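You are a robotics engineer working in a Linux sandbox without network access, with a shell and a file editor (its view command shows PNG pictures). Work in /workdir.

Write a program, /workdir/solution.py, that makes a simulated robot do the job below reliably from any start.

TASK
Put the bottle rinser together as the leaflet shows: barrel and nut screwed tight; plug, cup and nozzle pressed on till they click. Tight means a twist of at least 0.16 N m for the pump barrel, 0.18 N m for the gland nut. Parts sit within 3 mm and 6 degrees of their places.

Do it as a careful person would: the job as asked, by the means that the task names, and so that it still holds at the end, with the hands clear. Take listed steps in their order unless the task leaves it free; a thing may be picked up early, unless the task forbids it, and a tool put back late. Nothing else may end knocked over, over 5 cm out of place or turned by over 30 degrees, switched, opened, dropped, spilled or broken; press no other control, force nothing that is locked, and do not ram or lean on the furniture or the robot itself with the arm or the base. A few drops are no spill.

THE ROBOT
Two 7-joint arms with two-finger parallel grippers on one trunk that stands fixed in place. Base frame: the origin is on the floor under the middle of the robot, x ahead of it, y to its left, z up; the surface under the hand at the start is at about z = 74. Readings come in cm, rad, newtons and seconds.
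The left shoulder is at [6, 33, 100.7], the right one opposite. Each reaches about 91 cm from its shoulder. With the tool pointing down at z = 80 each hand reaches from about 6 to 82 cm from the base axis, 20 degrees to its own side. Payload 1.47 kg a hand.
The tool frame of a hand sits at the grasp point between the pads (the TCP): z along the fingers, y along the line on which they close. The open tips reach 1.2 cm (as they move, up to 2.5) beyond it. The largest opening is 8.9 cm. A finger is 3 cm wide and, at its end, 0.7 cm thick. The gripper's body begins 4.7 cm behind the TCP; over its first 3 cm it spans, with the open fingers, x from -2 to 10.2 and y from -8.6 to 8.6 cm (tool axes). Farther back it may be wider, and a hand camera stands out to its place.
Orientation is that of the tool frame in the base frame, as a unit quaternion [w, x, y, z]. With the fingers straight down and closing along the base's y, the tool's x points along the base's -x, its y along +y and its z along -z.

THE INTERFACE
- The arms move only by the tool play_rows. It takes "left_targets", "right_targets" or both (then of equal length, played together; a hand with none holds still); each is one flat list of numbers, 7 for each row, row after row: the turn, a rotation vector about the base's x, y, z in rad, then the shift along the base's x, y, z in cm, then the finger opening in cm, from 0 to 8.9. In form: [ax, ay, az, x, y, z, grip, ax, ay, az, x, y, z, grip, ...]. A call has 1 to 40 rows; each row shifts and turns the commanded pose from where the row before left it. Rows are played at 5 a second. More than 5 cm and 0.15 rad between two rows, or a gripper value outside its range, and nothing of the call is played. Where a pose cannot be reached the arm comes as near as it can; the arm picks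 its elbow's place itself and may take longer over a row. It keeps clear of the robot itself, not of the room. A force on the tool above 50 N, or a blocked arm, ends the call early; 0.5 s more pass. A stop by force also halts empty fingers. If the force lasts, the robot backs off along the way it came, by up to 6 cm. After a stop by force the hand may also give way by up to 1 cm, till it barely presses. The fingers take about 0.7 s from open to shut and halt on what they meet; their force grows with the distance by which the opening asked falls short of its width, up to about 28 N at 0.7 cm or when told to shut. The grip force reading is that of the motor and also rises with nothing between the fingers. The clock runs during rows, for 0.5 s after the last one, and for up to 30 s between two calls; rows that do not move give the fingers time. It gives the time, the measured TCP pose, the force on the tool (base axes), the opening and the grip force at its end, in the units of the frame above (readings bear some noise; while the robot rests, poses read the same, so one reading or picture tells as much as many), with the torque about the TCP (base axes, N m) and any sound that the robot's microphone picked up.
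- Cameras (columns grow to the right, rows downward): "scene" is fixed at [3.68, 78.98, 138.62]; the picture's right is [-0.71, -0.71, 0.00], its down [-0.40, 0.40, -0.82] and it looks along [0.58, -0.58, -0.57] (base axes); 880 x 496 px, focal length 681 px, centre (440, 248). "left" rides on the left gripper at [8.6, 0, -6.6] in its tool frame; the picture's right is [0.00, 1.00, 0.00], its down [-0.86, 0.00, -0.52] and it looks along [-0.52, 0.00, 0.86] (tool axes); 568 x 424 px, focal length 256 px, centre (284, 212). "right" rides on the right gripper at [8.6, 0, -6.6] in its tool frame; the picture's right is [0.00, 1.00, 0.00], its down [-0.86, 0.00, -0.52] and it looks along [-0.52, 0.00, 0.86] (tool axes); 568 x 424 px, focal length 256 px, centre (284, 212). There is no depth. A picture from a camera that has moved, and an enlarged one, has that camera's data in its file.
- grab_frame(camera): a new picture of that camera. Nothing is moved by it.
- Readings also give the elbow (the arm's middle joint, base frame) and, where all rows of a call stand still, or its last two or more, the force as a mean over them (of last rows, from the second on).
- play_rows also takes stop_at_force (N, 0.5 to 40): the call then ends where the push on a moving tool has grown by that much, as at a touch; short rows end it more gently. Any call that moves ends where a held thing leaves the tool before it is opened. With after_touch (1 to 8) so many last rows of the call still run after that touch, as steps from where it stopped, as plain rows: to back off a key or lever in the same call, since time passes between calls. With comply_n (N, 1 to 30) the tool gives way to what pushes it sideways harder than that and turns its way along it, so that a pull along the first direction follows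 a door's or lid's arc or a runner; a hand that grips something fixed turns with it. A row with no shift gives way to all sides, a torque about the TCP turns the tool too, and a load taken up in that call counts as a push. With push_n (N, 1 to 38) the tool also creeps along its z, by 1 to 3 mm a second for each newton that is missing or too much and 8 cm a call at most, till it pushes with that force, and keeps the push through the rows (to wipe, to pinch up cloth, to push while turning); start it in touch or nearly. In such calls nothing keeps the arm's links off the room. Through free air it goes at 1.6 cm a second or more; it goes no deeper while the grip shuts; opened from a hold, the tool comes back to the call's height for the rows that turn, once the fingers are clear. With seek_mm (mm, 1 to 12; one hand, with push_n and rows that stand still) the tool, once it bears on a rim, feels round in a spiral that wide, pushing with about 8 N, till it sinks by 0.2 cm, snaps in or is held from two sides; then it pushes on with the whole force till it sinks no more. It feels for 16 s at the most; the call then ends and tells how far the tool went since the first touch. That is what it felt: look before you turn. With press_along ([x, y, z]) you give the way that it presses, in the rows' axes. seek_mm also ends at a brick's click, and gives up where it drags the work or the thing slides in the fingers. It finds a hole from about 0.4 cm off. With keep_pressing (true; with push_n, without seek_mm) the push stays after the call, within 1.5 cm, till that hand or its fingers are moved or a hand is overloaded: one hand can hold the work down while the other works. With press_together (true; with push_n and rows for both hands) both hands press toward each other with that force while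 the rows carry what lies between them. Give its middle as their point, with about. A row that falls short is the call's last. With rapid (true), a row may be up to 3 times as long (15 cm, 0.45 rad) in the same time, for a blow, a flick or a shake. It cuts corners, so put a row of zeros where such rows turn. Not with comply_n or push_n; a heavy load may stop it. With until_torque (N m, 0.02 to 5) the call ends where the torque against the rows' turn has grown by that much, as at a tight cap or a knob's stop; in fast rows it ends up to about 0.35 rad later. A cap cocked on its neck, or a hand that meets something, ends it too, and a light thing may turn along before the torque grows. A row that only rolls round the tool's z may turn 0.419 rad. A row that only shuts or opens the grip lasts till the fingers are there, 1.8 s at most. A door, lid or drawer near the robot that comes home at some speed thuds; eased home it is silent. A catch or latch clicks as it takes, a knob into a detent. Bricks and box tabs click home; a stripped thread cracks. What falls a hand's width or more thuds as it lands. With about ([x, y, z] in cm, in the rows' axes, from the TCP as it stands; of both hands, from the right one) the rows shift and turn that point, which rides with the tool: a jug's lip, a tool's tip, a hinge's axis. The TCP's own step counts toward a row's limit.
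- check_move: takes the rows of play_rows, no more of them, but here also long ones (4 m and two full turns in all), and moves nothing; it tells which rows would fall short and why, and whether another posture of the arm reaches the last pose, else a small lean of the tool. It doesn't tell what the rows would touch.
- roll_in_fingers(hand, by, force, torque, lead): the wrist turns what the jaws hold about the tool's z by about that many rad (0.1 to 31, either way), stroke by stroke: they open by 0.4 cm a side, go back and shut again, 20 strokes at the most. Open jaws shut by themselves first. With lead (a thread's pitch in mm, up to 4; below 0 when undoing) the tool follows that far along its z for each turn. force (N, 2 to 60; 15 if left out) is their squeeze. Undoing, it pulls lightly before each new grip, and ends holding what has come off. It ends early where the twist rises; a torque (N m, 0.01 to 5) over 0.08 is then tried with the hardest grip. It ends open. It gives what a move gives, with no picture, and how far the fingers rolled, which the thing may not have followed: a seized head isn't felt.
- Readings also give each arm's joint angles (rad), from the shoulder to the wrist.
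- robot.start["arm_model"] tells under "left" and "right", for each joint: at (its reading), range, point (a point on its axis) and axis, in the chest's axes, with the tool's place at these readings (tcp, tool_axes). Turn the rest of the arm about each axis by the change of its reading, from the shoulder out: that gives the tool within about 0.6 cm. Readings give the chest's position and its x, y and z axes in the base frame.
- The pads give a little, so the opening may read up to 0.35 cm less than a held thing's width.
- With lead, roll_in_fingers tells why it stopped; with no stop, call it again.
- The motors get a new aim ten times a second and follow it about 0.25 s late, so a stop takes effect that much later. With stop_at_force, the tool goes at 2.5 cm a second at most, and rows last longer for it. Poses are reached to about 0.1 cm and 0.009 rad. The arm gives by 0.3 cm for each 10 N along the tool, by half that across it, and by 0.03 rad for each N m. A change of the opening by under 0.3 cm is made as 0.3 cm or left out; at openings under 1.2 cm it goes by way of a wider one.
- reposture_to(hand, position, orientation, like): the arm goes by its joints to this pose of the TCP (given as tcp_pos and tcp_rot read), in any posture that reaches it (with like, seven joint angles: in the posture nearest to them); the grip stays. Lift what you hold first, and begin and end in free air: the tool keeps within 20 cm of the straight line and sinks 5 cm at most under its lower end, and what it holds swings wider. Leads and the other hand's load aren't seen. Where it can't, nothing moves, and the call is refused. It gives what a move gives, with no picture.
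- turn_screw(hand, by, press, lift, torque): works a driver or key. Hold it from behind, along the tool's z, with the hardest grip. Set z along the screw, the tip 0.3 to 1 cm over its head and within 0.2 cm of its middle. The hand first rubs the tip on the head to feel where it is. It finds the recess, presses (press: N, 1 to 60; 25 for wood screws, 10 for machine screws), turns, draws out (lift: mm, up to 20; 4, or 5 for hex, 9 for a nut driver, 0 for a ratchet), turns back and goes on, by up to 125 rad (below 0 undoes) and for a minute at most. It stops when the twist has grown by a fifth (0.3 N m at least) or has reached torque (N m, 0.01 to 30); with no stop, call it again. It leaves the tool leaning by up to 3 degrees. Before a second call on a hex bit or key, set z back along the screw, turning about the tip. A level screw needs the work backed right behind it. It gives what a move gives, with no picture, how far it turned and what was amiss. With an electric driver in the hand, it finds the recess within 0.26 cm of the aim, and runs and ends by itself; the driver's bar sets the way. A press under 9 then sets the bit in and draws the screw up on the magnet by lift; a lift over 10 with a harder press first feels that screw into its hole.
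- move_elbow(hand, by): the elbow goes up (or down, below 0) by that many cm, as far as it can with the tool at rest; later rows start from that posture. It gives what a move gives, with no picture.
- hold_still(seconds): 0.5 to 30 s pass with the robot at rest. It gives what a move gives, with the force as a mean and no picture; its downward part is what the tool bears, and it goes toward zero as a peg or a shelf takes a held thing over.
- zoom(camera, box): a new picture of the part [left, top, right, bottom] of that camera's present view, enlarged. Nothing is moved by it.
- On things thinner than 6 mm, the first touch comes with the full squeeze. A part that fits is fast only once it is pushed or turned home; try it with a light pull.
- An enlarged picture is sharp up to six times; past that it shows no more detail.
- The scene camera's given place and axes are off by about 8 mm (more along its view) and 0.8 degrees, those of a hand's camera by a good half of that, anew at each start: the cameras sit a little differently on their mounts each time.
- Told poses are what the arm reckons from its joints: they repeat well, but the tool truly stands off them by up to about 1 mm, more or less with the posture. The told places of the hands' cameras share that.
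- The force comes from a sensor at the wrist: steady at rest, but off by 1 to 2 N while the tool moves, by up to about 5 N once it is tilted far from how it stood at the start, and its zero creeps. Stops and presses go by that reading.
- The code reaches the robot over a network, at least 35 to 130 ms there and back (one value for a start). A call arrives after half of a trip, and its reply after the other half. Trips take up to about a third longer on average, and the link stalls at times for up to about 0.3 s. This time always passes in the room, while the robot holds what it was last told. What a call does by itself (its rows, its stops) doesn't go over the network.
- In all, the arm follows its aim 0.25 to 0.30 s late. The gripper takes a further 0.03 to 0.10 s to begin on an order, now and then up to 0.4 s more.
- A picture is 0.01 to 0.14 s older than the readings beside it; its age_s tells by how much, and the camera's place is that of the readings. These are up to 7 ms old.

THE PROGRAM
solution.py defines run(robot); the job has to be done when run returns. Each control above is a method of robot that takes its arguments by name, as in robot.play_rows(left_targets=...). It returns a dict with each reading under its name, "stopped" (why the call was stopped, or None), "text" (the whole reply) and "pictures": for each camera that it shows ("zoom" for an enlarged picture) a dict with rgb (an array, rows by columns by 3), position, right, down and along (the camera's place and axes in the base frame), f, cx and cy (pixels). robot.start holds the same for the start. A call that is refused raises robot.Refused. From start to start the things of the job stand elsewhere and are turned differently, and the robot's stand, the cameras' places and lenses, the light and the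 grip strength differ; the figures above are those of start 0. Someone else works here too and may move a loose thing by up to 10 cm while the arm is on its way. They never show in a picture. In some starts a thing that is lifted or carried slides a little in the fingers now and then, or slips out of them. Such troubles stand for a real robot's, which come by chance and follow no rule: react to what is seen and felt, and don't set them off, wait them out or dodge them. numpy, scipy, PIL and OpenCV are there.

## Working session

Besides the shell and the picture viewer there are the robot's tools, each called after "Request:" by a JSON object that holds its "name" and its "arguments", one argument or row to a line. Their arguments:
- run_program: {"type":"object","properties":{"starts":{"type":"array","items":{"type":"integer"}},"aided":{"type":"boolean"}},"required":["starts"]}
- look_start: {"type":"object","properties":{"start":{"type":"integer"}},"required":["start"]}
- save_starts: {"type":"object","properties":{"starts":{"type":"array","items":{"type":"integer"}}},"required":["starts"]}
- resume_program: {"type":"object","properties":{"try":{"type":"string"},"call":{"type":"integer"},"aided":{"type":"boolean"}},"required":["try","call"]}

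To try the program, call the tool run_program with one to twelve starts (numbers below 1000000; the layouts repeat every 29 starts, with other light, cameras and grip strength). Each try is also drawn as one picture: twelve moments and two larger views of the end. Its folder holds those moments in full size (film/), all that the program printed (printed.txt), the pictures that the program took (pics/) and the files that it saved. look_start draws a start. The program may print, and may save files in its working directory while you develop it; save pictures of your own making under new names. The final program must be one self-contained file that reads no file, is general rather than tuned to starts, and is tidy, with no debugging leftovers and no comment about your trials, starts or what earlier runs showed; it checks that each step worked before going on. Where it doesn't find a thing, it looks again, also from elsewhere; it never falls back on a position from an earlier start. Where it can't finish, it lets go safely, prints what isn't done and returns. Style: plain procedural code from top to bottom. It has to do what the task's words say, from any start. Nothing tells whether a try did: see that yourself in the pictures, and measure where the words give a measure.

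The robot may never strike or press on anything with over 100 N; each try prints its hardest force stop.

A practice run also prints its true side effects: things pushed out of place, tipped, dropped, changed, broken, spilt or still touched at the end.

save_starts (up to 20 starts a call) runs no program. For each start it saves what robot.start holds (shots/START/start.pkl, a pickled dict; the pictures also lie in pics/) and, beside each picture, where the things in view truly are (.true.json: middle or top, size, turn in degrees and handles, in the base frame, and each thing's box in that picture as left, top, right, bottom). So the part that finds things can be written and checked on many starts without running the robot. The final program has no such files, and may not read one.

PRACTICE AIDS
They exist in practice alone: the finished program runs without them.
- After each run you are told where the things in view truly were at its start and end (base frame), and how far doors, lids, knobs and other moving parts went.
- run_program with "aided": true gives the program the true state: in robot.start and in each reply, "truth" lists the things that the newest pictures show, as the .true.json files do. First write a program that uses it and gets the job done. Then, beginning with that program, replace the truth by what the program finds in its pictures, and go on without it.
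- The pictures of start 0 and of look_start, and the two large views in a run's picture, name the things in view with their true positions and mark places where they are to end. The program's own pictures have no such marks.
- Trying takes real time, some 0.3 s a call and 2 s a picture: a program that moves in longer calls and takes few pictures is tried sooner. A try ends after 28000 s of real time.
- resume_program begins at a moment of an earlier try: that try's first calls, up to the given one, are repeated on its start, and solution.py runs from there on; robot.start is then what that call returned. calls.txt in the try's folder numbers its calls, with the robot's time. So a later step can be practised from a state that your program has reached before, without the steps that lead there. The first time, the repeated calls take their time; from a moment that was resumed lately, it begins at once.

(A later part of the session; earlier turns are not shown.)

```bash
cd /workdir && ls && wc -l src/*.py && cat mk.sh && cat dev/trace.py && cat dev/tools.py | head -80
```

```text
__pycache__
data
dev
lg.sh
mk.sh
pics
runs
shots
sl.sh
solution.py
src
start0
tmp
  182 src/a_head.py
  144 src/b_arm.py
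  239 src/c_fit.py
  318 src/d_find.py
  179 src/e_room.py
  218 src/f_look.py
  294 src/g_handle.py
  500 src/h_job.py
 2074 total
#!/bin/sh
cd /workdir
cat src/[a-h]_*.py "$@" > solution.py
python3 -m py_compile solution.py

# ======================== development tracer
import traceback as _tb
cv2.setNumThreads(1)
_N={'rinser bowl':'bowl','strainer ring':'strainer','seal ring':'seal','valve ball':'ball','guide bush':'bush','drip grid':'grid','drain plug':'plug','pump barrel':'barrel','gland nut':'nut','bottle cup':'cup','spray nozzle':'nozzle'}
TR={}; _SH=[]; _LAST=[]; _AG=[]
def _f(x,n=2): return '['+' '.join(f'{v:.{n}f}' for v in np.ravel(x))+']'
def _P(T): return 'None' if T is None else f'{_f(T[:3,3])} t{np.degrees(tilt_of(T)):.1f}'
def _err(n,T): return f' err{_f(middle_of(n,T)-TR[n]["centre"])} tt{TR[n]["tilt"]}' if n in TR and T is not None else ''
def shot(v,items,label):
    im=overlay(v,items); im=cv2.resize(im,(378,282),interpolation=cv2.INTER_AREA); cv2.putText(im,f'{rig.ncall} {label}',(4,16),0,0.5,(255,255,0),1,cv2.LINE_AA)
    _os.makedirs('dbg',exist_ok=True); _Im.fromarray(im).save(f'dbg/{rig.ncall:04d}_{len(_SH)%10}_{label.replace(" ","_")}.jpg',quality=85); _SH.append(0)
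def _wrap(name):
    def deco(w):
        f=globals()[name]; globals()[name]=lambda *a,**k:w(f,*a,**k)
    return deco
@_wrap('call')
def _(f,control,**a):
    rig.ncall=getattr(rig,'ncall',0)+1; r=f(control,**a)
    if isinstance(r.get('truth'),list):
        for t in r['truth']: TR[_N.get(t['name'],t['name'])]=t
    h=a.get('hand') or ('left' if 'left_targets' in a else 'right' if 'right_targets' in a else None)
    ex=[l for l in r['text'].split('\n') if l.startswith(('heard','stopped')) or 'short' in l]
    if h and (ex or control=='reposture_to'): log('      ',control,h,{k:v for k,v in a.items() if k in('push_n','stop_at_force','until_torque')},_f(r[h+'_tcp_pos']),' | '.join(ex).replace('; the commanded pose is now the measured one','').replace('the force on the tool changed by as much as was asked','touch')[:200])
    return r
@_wrap('zoom_on')
def _(f,*a): v=f(*a); _LAST.append(v); del _LAST[:-6]; return v
@_wrap('agreement')
def _(f,*a): s=f(*a); _AG.append((s,a)); del _AG[:-60]; return s
@_wrap('travel')
def _(f,hand,goal,*a):
    f(hand,goal,*a); j=posture_for(hand,goal); d=joints_of(hand)-j; e=difference(tool_pose(hand),goal)
    if abs(d[[4,6]]).max()>0.7 or np.linalg.norm(e[3:])>0.4 or np.linalg.norm(e[:3])>0.03: log('      posture',hand,_f(joints_of(hand),1),'planned',_f(j,1),'off',_f(e))
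@_wrap('calibrate')
def _(f,hand,bowl,count):
    m=rig.mount[hand]
    try: b=f(hand,bowl,count)
    finally: log('  calib',hand,_f(difference(rig.mount[hand],m)*np.repeat([57.3,1],3)),'agree',_f([s for s,_ in _AG[-count:]]))
    log('    bowl',_P(b)+_err('bowl',b)); return b
@_wrap('find_parts')
def _(f,views):
    t=_tm.process_time(); f(views); log(f'  parts {_tm.process_time()-t:.0f}s',' '.join(f'{n}{_f(middle_of(n,p)[:2],0)}'+(f'!{np.linalg.norm(middle_of(n,p)-TR[n]["centre"]):.1f}' if n in TR and np.linalg.norm(middle_of(n,p)-TR[n]["centre"])>1 else '') for n,p in rig.loose.items()),'missing',[n for n in COLOURS if n not in rig.loose and n not in rig.fitted])
    _pk.dump([{**vars(v),'blurred':{}} for v in views],open(f'survey{rig.surveys}.pkl','wb')) if rig.surveys>1 else None
_LOC=[]
@_wrap('locate')
def _(f,n,vs): r=f(n,vs); _LOC[:]=[r,vs]; return r
@_wrap('look_closely')
def _(f,n,g):
    vs=f(n,g); p=rig.loose[n] if vs else None
    log('  look',n,_P(p)+_err(n,p),'scores',_f([s for s,_ in _LOC[0][:3]]))
    for v in _LOC[1]: shot(v,[(n,p)] if vs else [],'look '+n)
    if not vs: _pk.dump([{**vars(v),'blurred':{}} for v in _LOC[1]],open(f'miss{rig.ncall}.pkl','wb'))
    return vs
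@_wrap('take')
def _(f,n,hand,held,tool,views):
    log('  take',n,hand,f'pitch {pitch_of(held):.2f} lean {np.degrees(np.arccos(-tool[2,2].clip(-1,1))):.0f} roll {np.degrees(tool[2,1]):.0f} clear {clearance(tool,openings_for(n)[0],obstacles(n)):.2f}',_f(held[:3,3])); f(n,hand,held,tool,views)
@_wrap('see_held')
def _(f,hand):
    n,h0=rig.held[hand]; _AG.clear()
    try: f(hand)
    finally:
        h=rig.held[hand][1]
        if _AG: s,a=max(_AG,key=lambda x:x[0]); shot(a[2],[(n,a[1])],'held '+n)
        log('    held',n,'gap',opening_of(hand),rig.reading[hand+'_finger_force'],'moved',_f(middle_of(n,h)-middle_of(n,h0)),f'{np.degrees(pitch_of(h)-pitch_of(h0)):.1f}deg agree',_f([s for s,_ in _AG]))
@_wrap('put_down')
def _(f,hand,place): n=rig.held[hand][0]; f(hand,place); log('  put down',n,_P(rig.loose[n]),f'low {lowest_of(n,rig.loose[n]):.2f}')
@_wrap('hover')
def _(f,hand,n):
    b=rig.bowl; m=f(hand,n); s,a=_AG[-1]; shot(a[2],[(a[0],a[1],a[3])],'guide '+n)
    log('    hover',n,'bowl moved',_f((rig.bowl-b)[:2,3]),f'{_AG[-2][0]:.2f} guide',_f((m-over_seat(n,0))[:2]),f'{s:.2f}'); rig._mid=m; return m
@_wrap('align')
def _(f,hand,goal,point,*a):
    c=rig.ncall; f(hand,goal,point,*a); e=np.linalg.norm((carry(tool_pose(hand),point)-carry(goal,point))[:2])
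    if rig.ncall-c>10 or e>0.06: log('      align',(rig.ncall-c)//2,f'{e:.3f}')
@_wrap('put_on')
def _(f,n): h=f(n); log('  put on',n,_P(shifted(held_pose(h),-rig._mid)),'F',_f(rig.reading[h+'_mean force'],1)); return h
@_wrap('inspect')
def _(f,n,g):
    p=f(n,g); ag=_AG[-2*len(g):]; k=int(np.argmax([ag[2*i][0]+ag[2*i+1][0] for i in range(len(g))]))
    for s,a in ag[2*k:2*k+2]: shot(a[2],[(n,a[1],a[3])],'check '+n)
    log('  inspect',n,_P(p and None if False else (None if p is None else shifted(p,-(rig.drain if n=='plug' else 0*UP)))),_f([s for s,_ in ag[2*k:2*k+2]]),'true',_f(np.array(TR[n]['centre'])-TR['bowl']['centre']+[0,0,3-height_of(n)/2],1) if n in TR and 'bowl' in TR else ''); return p
@_wrap('see_screwed')
def _(f,hand,n):
    try: f(hand,n)
    finally:
        s,a=max(_AG[-3:],key=lambda x:x[0]); log('    screwed',n,_f(rig.fitted.get(n,0)),f't{np.degrees(tilt_of(a[1])):.1f} {s:.2f}',_f(rig.bowl[:2,3])); shot(a[2],[(a[0],a[1],a[3])],'screw '+n)
_TW=[]; _TZ=[]
@_wrap('twist_on')
def _(f,*a): t=f(*a); _TW.append(t); _TZ.append(tool_pose(a[0])[2,3]); return t
@_wrap('tighten')
def _(f,*a): _TW.clear(); _TZ.clear(); t=f(*a); log('  tighten',f'{t:.2f}',_f(np.array(_TW)-_TW[0]),'z',_f(np.array(_TZ)-_TZ[0],1)); return t
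@_wrap('press')
def _(f,h): z=tool_pose(h)[2,3]; r=f(h); log('  press',r,f'{tool_pose(h)[2,3]-z:.2f}'); return r
@_wrap('shows_in_bore')
def _(f,v,n): r=f(v,n); shot(v,[],'bore '+n); _pk.dump(({**vars(v),'blurred':{}},rig.bowl),open(f'bore_{n}_{rig.ncall}.pkl','wb')); log('  bore',n,r); return r
@_wrap('find_drain')
def _(f,views): f(views); log('  drain',_f(rig.drain),f'{np.linalg.norm(rig.drain):.2f}',_f([s for s,_ in _AG[-2:]]))
def print(*a): log('!!',*a); __builtins__['print'](*a) if isinstance(__builtins__,dict) else __builtins__.print(*a)
_SKIP=('robot','reading','ncall')
@_wrap('persist')
def _(f,step,*a):
    log('==',step.__name__,*a,f'cpu {_tm.process_time():.0f}')
    if a and step is not park: _pk.dump({k:(v.astype(np.float16) if k=='ground' and False else v) for k,v in vars(rig).items() if k not in('robot',) and k!='reading'}|{'reading':{k:v for k,v in rig.reading.items() if k!='pictures'}},__import__('gzip').open(f'ck_{a[0]}.pkl','wb',1))
    return f(step,*a)
_run=run
def run(robot):
    try:
        if globals().get('RESUME'):
            d,n=RESUME; vars(rig).update(_pk.load(__import__('gzip').open(f'/workdir/runs/{d}/ck_{n}.pkl'))); rig.robot=robot
            steps=list(STEPS)[[s for s,_ in STEPS].index(n):]
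            for s,fn in steps:
                if not persist(fn,s) or s==globals().get('UNTIL'): break
        else: _run(robot)
    except Exception: log('CRASH',_tb.format_exc()); raise
    log('END',f'cpu {_tm.process_time():.0f}')

# ======================== development helpers
import pickle as _pk, time as _tm, os as _os, re as _re
from PIL import Image as _Im
np.set_printoptions(precision=3,suppress=True,linewidth=200)
_LOG=[]
def log(*a):
    t=rig.reading.get('time',0) if hasattr(rig,'reading') else 0
    with open('log.txt','a') as f: f.write(' '.join(map(str,(f'[{t:.0f}s #{getattr(rig,"ncall",0)}]',*a)))+'\n')
def overlay(view,items,name=None):
    im=view.rgb.copy()
    for it in items:
        P,_=edges_in(view,*it)
        for u in project(view,P): cv2.circle(im,(int(u[0]*16),int(u[1]*16)),10,(0,255,255),-1,cv2.LINE_AA,4)
    if name: _Im.fromarray(im).save(name+'.jpg',quality=90)
    return im
def keep(view,name):
    d=dict(vars(view)); d['blurred']={}; _pk.dump(d,open(name+'.pkl','wb'))
def loadview(f): return SimpleNamespace(**_pk.load(open(f,'rb')))
def brief(r,h):
    ex=[l for l in r['text'].split('\n') if not l.startswith(('chest','left_','right_','time','left joints','right joints'))]
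    return f"{h} p{np.array(r[h+'_tcp_pos'])} F{r.get(h+'_mean force',r[h+'_contact_force'])} M{r[h+'_torque']} gap {r[h+'_finger_gap']} {r[h+'_finger_force']} "+' | '.join(ex)
def sheet(ims,path,cols=3,scale=1):
    ims=[cv2.resize(i,(int(568*scale),int(424*scale)),interpolation=cv2.INTER_AREA) for i in ims]
    while len(ims)%cols: ims.append(np.zeros_like(ims[0]))
    _Im.fromarray(np.vstack([np.hstack(ims[j:j+cols]) for j in range(0,len(ims),cols)])).save(path)
```

```bash
cd /workdir && cat src/a_*.py src/b_*.py
```

```text
"""Puts the bottle rinser together in the order of its leaflet.

Lengths are in cm, angles in rad, forces in N. A pose is a 4 x 4 matrix; a part's pose has its
origin in the middle of its foot and its z along its axis.
"""
import heapq
from functools import cache
from itertools import chain, islice, permutations
from types import SimpleNamespace

import cv2
import numpy as np
from scipy.spatial.transform import Rotation

HANDS = ("left", "right")
SIDE = {"left": 1, "right": -1}
UP = np.array([0.0, 0.0, 1.0])
OPEN = 8.9
TABLE = 74.0
CAMERA_AXES = Rotation.from_euler("zy", [90, -31.146], degrees=True).as_matrix()

# Sections of the parts as (radius, height), running counter-clockwise round the material.
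SECTIONS = {
    "bowl": [(0, 0), (.5, 0), (.5, .3), (7.3, .3), (7.78, .8), (8.68, 5.7), (8.98, 5.7), (8.98, 6), (8.38, 6),
             (7.45, 1.0), (7.2, .8), (2.2, .8), (2.2, 1.22), (2.07, 1.35), (1.09, 1.35),
             (1.09, 3.15), (1.03, 3.2), (0, 2.8)],
    "drain": [(.6, 0), (1, 0), (1, .8), (.7, .8), (.6, .7)],
    "strainer": [(2.305, 0), (2.695, 0), (2.695, 2.4), (2.305, 2.4)],
    "plug": [(0, 0), (.48, 0), (.565, .1), (.565, .7), (.898, .7), (.898, 2.29), (.82, 2.37),
             (0, 2.37)],
    "seal": [(1.193, 0), (1.798, 0), (1.798, .45), (1.745, .5), (1.193, .5)],
    "barrel": [(1.16, 0), (1.71, 0), (1.71, 2.3), (1.71, 6.22), (1.42, 6.22), (1.42, 7.5),
               (1.27, 7.5), (1.16, 7.39)],
    "ball": [(.7 * np.sin(a), .7 - .7 * np.cos(a)) for a in np.linspace(0, np.pi, 7)],
    "spring": [(.9, 0), (1.075, 0), (1.075, 4.5), (.9, 4.5)],
    "plunger": [(0, 0), (1.11, 0), (1.11, .87), (.598, .87), (.598, 4.7), (.445, 4.7),
                (.445, 9.38), (.32, 9.48), (0, 9.48)],
    "bush": [(.665, 0), (1.112, 0), (1.112, .6), (1.456, .6), (1.456, .81), (1.405, .86),
             (.905, .86), (.905, 2.13), (.855, 2.18), (.665, 2.18)],
    "nut": [(1.5, 0), (2.103, 0), (2.103, 1.53), (2.05, 1.58), (.975, 1.58), (.975, 1.2),
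            (1.5, 1.2)],
    "grid": [(7.56, 0), (8.2, 0), (8.2, .6), (8.96, .6), (8.96, .93), (7.56, .93)],
    "hub": [(2.34, .6), (2.75, .6), (2.75, 2.38), (2.34, 2.38)],
    "cup": [(.49, 0), (.955, 0), (.955, 1.2), (2.703, 2.41), (2.703, 3.62), (2.446, 3.62),
            (2.446, 2.58), (.49, 1.41)],
    "nozzle": [(0, 0), (.853, 0), (.853, 1.77), (.4, 2.6), (.149, 2.6), (0, 2.6)],
}
SECTIONS = {name: np.array(s + s[:1], float).round(4) for name, s in SECTIONS.items()}

COLOURS = {"bowl": "red", "cup": "red", "seal": "orange", "plunger": "yellow", "bush": "green",
           "strainer": "blue", "nut": "blue", "plug": "black", "nozzle": "black", "grid": "white",
           "barrel": "white", "spring": "steel", "ball": "steel"}
BOARDS = {"pump board": (28, 25), "grid board": (29, 22)}
# The boards' pegs and rings as (x, y, radius, height, radius of the hole).
PEGS = {"pump board": [(10, 8.5, 1, 1.15, 0), (10, 0, 1.61, .85, 1.2), (10, -8.5, .4, 1.4, 0),
                       (0, 8.5, .3, .5, 0), (-10, 8.5, 1.03, .5, .63), (-10, 0, 1, .1, .6),
                       (-10, -8.5, .66, 1.4, 0)],
        "grid board": [(-10.85, -5, .93, .7, 0)]}
LEAFLET = np.array([(13.4, -21, 26.5), (0, -21, 0), (0, 21, 0), (13.4, 21, 26.5)])

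rig = SimpleNamespace()
inverse = np.linalg.inv


class Trouble(Exception):
    """A step did not work out."""


class Lost(Trouble):
    """A part is gone, so trying again is of no use."""


def things(but=None):
    """The parts whose places are known, as (name, pose)."""
    fitted = [(name, shifted(rig.bowl, shift)) for name, shift in rig.fitted.items()]
    return [(name, pose) for name, pose in [*rig.loose.items(), *fitted] if name != but]


# ---------------------------------------------------------------- geometry

def unit(vectors):
    return vectors / np.maximum(np.linalg.norm(vectors, axis=-1, keepdims=True), 1e-9)


def turn(vector):
    return cv2.Rodrigues(np.array(vector, float))[0]


def turn_vector(axes):
    return Rotation.from_matrix(axes).as_rotvec()


def frame(position=(0, 0, 0), axes=np.eye(3)):
    pose = np.eye(4)
    pose[:3, :3], pose[:3, 3] = axes, position
    return pose


def carry(pose, points):
    """Points given in the pose's frame, in the frame that the pose is given in."""
    return np.asarray(points, float) @ pose[:3, :3].T + pose[:3, 3]


def shifted(pose, shift):
    return frame(pose[:3, 3] + shift, pose[:3, :3])


def heading(azimuth):
    return np.array([np.cos(azimuth), np.sin(azimuth), 0.0])


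def tipped(axis):
    """The shortest turn that takes the vertical to this axis."""
    hinge = np.cross(UP, axis) + [1e-8, 0, 0]
    return turn(hinge / np.linalg.norm(hinge) * np.arccos(np.clip(axis[2], -1, 1)))


def tilt_of(pose):
    return np.arccos(np.clip(pose[2, 2], -1, 1))


@cache
def height_of(name):
    return SECTIONS["hub" if name == "grid" else name][:, 1].max()


def radius_of(name):
    return SECTIONS[name][:, 0].max()


@cache
def size_of(name):
    """The radius of a ball round the part."""
    return np.hypot(radius_of(name), height_of(name) / 2)


@cache
def surface_of(name, spacing):
    """Points all over the part, in its own frame."""
    section, rings = SECTIONS[name], []
    if name == "grid":
        section = np.r_[section[:-1], [(2.75, 0.93)], SECTIONS["hub"][2:]]
    for start, end in zip(section, section[1:]):
        count = int(np.linalg.norm(end - start) / spacing) + 1
        for radius, height in np.linspace(start, end, count, endpoint=False):
            angles = np.linspace(0, 2 * np.pi, int(6.3 * radius / spacing) + 1, endpoint=False)
            rings.append(np.c_[radius * np.cos(angles), radius * np.sin(angles), 0 * angles + height])
    return np.concatenate(rings)


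def rim_of(board):
    return np.array([(1, 1, 0), (-1, 1, 0), (-1, -1, 0), (1, -1, 0), (1, 1, 0)]) * [*BOARDS[board], 0] / 2


def middle_of(name, pose):
    return carry(pose, UP * height_of(name) / 2)


def lowest_of(name, pose):
    radii, heights = SECTIONS[name].T
    return pose[2, 3] + (heights * pose[2, 2] - radii * np.sin(tilt_of(pose))).min()


def pointing_down(position, yaw, pitch=0.0):
    """A tool pose with the fingers down; at yaw 0 the camera is on the robot's side."""
    return frame(position, turn(UP * yaw) @ turn([0, np.pi + pitch, 0]))


def tip_reach(opening):
    """How far the finger tips stand beyond the TCP; they swing on a parallel linkage."""
    return np.sqrt(5.5 ** 2 - (opening / 2 - 0.9) ** 2) - 3.0


def finger_boxes(opening):
    """Both fingers' pads, backs and links as (low corner, high corner) in the tool frame."""
    side, tip = opening / 2, tip_reach(opening)
    one = np.array([[(-1.5, side, tip - 3.9), (1.5, side + 0.7, tip)],
                    [(-0.9, side + 0.7, tip - 3.9), (0.9, side + 1.25, tip - 0.6)],
                    [(-1.6, side, -4.7), (1.6, side + 1.6, tip - 3.7)],
                    [(-1.6, side, -8.0), (1.6, 5.6 + 0.34 * opening, min(tip - 5.6, -3.6))]])
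    return np.concatenate([one, np.sort(one * [1, -1, 1], axis=1)])


# ---------------------------------------------------------------- arms

def call(control, **arguments):
    reply = getattr(rig.robot, control)(**arguments)
    rig.reading.update(reply)
    rig.clicks += "snap" in reply["text"]
    return reply


def tool_pose(hand):
    w, x, y, z = rig.reading[hand + "_tcp_rot"]
    return frame(rig.reading[hand + "_tcp_pos"], Rotation.from_quat([x, y, z, w]).as_matrix())


def opening_of(hand):
    return rig.reading[hand + "_finger_gap"]


def joints_of(hand):
    return np.array(rig.reading[hand + "_joint angles"])


def shoulder_of(hand):
    return carry(rig.chest, rig.arms[hand]["point"][0])


def arm_pose(hand, joints):
    """The tool's pose, and a point on and the direction of each joint's axis."""
    arm = rig.arms[hand]
    axes, origin = rig.chest[:3, :3], rig.chest[:3, 3]
    points, directions = [], []
    for point, axis, change in zip(arm["point"], arm["axis"], joints - arm["at"]):
        points.append(origin + axes @ point)
        directions.append(axes @ axis)
        axes = axes @ turn(axis * change)
        origin = points[-1] - axes @ point
    tool = frame(origin + axes @ arm["tcp"], axes @ arm["tool_axes"].T)
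    return tool, np.array(points), np.array(directions)


def flange_of(hand, tool):
    """The way from the shoulder to the wrist."""
    return tool[:3, 3] - 24.7 * tool[:3, 2] - shoulder_of(hand)


def within_reach(hand, tool):
    return np.linalg.norm(flange_of(hand, tool)) < 73


def posture_for(hand, goal):
    """Joint angles with the elbow up that reach the goal with room to spare, or None."""
    arm = rig.arms[hand]
    sense = np.sign(arm["axis"][0][2])
    flange = flange_of(hand, goal)
    if not within_reach(hand, goal):
        return None
    joints = np.array([sense * np.arctan2(flange[1], flange[0]), 0.4, 0, 1.6, 0, 1.1, 0])
    axes = arm_pose(hand, joints)[0][:3, :3]
    joints[6] = sense * np.arctan2(goal[:3, 0] @ axes[:, 1], goal[:3, 0] @ axes[:, 0])
    for _ in range(30):
        tool, points, directions = arm_pose(hand, joints)
        error = np.r_[goal[:3, 3] - tool[:3, 3], 20 * turn_vector(goal[:3, :3] @ tool[:3, :3].T)]
        if np.abs(error).max() < 0.02:
            break
        slopes = np.r_[np.cross(directions, tool[:3, 3] - points).T, 20 * directions.T]
        eased = slopes * [1, 1, 0.02, 1, 0.2, 1, 1]
        step = eased.T @ np.linalg.solve(slopes @ eased.T + 0.1 * np.eye(6), error)
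        joints += step * min(1, 0.4 / max(np.abs(step).max(), 1e-9))
    else:
        return None
    joints[6] = (joints[6] + np.pi) % (2 * np.pi) - np.pi
    spare = np.minimum(joints - arm["range"][:, 0], arm["range"][:, 1] - joints)
    if spare.min() < 0.15 or joints[3] < 0.7 or abs(joints[4]) > 1.9:
        return None
    return joints


def difference(pose, other):
    """The turn and the shift that take the other pose to this one."""
    return np.r_[turn_vector(pose[:3, :3] @ other[:3, :3].T), pose[:3, 3] - other[:3, 3]]


def after_row(pose, row):
    return frame(pose[:3, 3] + row[3:6], turn(row[:3]) @ pose[:3, :3])


def rows_through(hand, poses, step):
    rows, last = [], rig.aim[hand]
    for pose in poses:
        change = difference(pose, last)
        count = max(np.linalg.norm(change[3:]) / step, np.linalg.norm(change[:3]) / 0.14, 1)
        count = int(np.ceil(count))
        rows += [np.r_[change / count, rig.grip[hand]]] * count
        last = pose
    return rows


def reset_aim(hand):
    rig.aim[hand], rig.aim_weight[hand] = tool_pose(hand), 0.5


def play(hand, rows, **options):
    """Plays rows of one hand and keeps track of the pose that the arm aims at."""
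    for first in range(0, len(rows), 40):
        batch = rows[first:first + 40]
        reply = call("play_rows", **{hand + "_targets": np.ravel(batch).tolist()}, **options)
        for row in batch:
            rig.aim[hand] = after_row(rig.aim[hand], row)
        off = np.linalg.norm(difference(tool_pose(hand), rig.aim[hand]) * np.repeat([15, 1], 3))
        if reply["stopped"] or "push_n" in options or off > 0.7:
            reset_aim(hand)
        if reply["stopped"]:
            break
    return reply


def move(hand, goal, step=3.5, **options):
    return play(hand, rows_through(hand, [goal], step), **options)


def rest(hand, seconds=0.5):
    """Lets the arm settle; gives the force on the tool. The readings refine the arm's aim."""
    force = np.array(call("hold_still", seconds=seconds)[hand + "_mean force"])
    rig.aim_weight[hand] = min(rig.aim_weight[hand] + 1, 4)
    off = difference(tool_pose(hand), rig.aim[hand])
    rig.aim[hand] = after_row(rig.aim[hand], off / rig.aim_weight[hand])
    return force


def still_rows(hand, count):
    return [np.r_[np.zeros(6), rig.grip[hand]]] * count


def set_grip(hand, opening):
    rig.grip[hand] = float(np.clip(opening, 0, OPEN))
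    return play(hand, still_rows(hand, 2))


def reposture(hand, goal, joints):
    x, y, z, w = Rotation.from_matrix(goal[:3, :3]).as_quat().tolist()
    call("reposture_to", hand=hand, position=goal[:3, 3].tolist(), orientation=[w, x, y, z],
         like=joints.tolist())
    reset_aim(hand)
```

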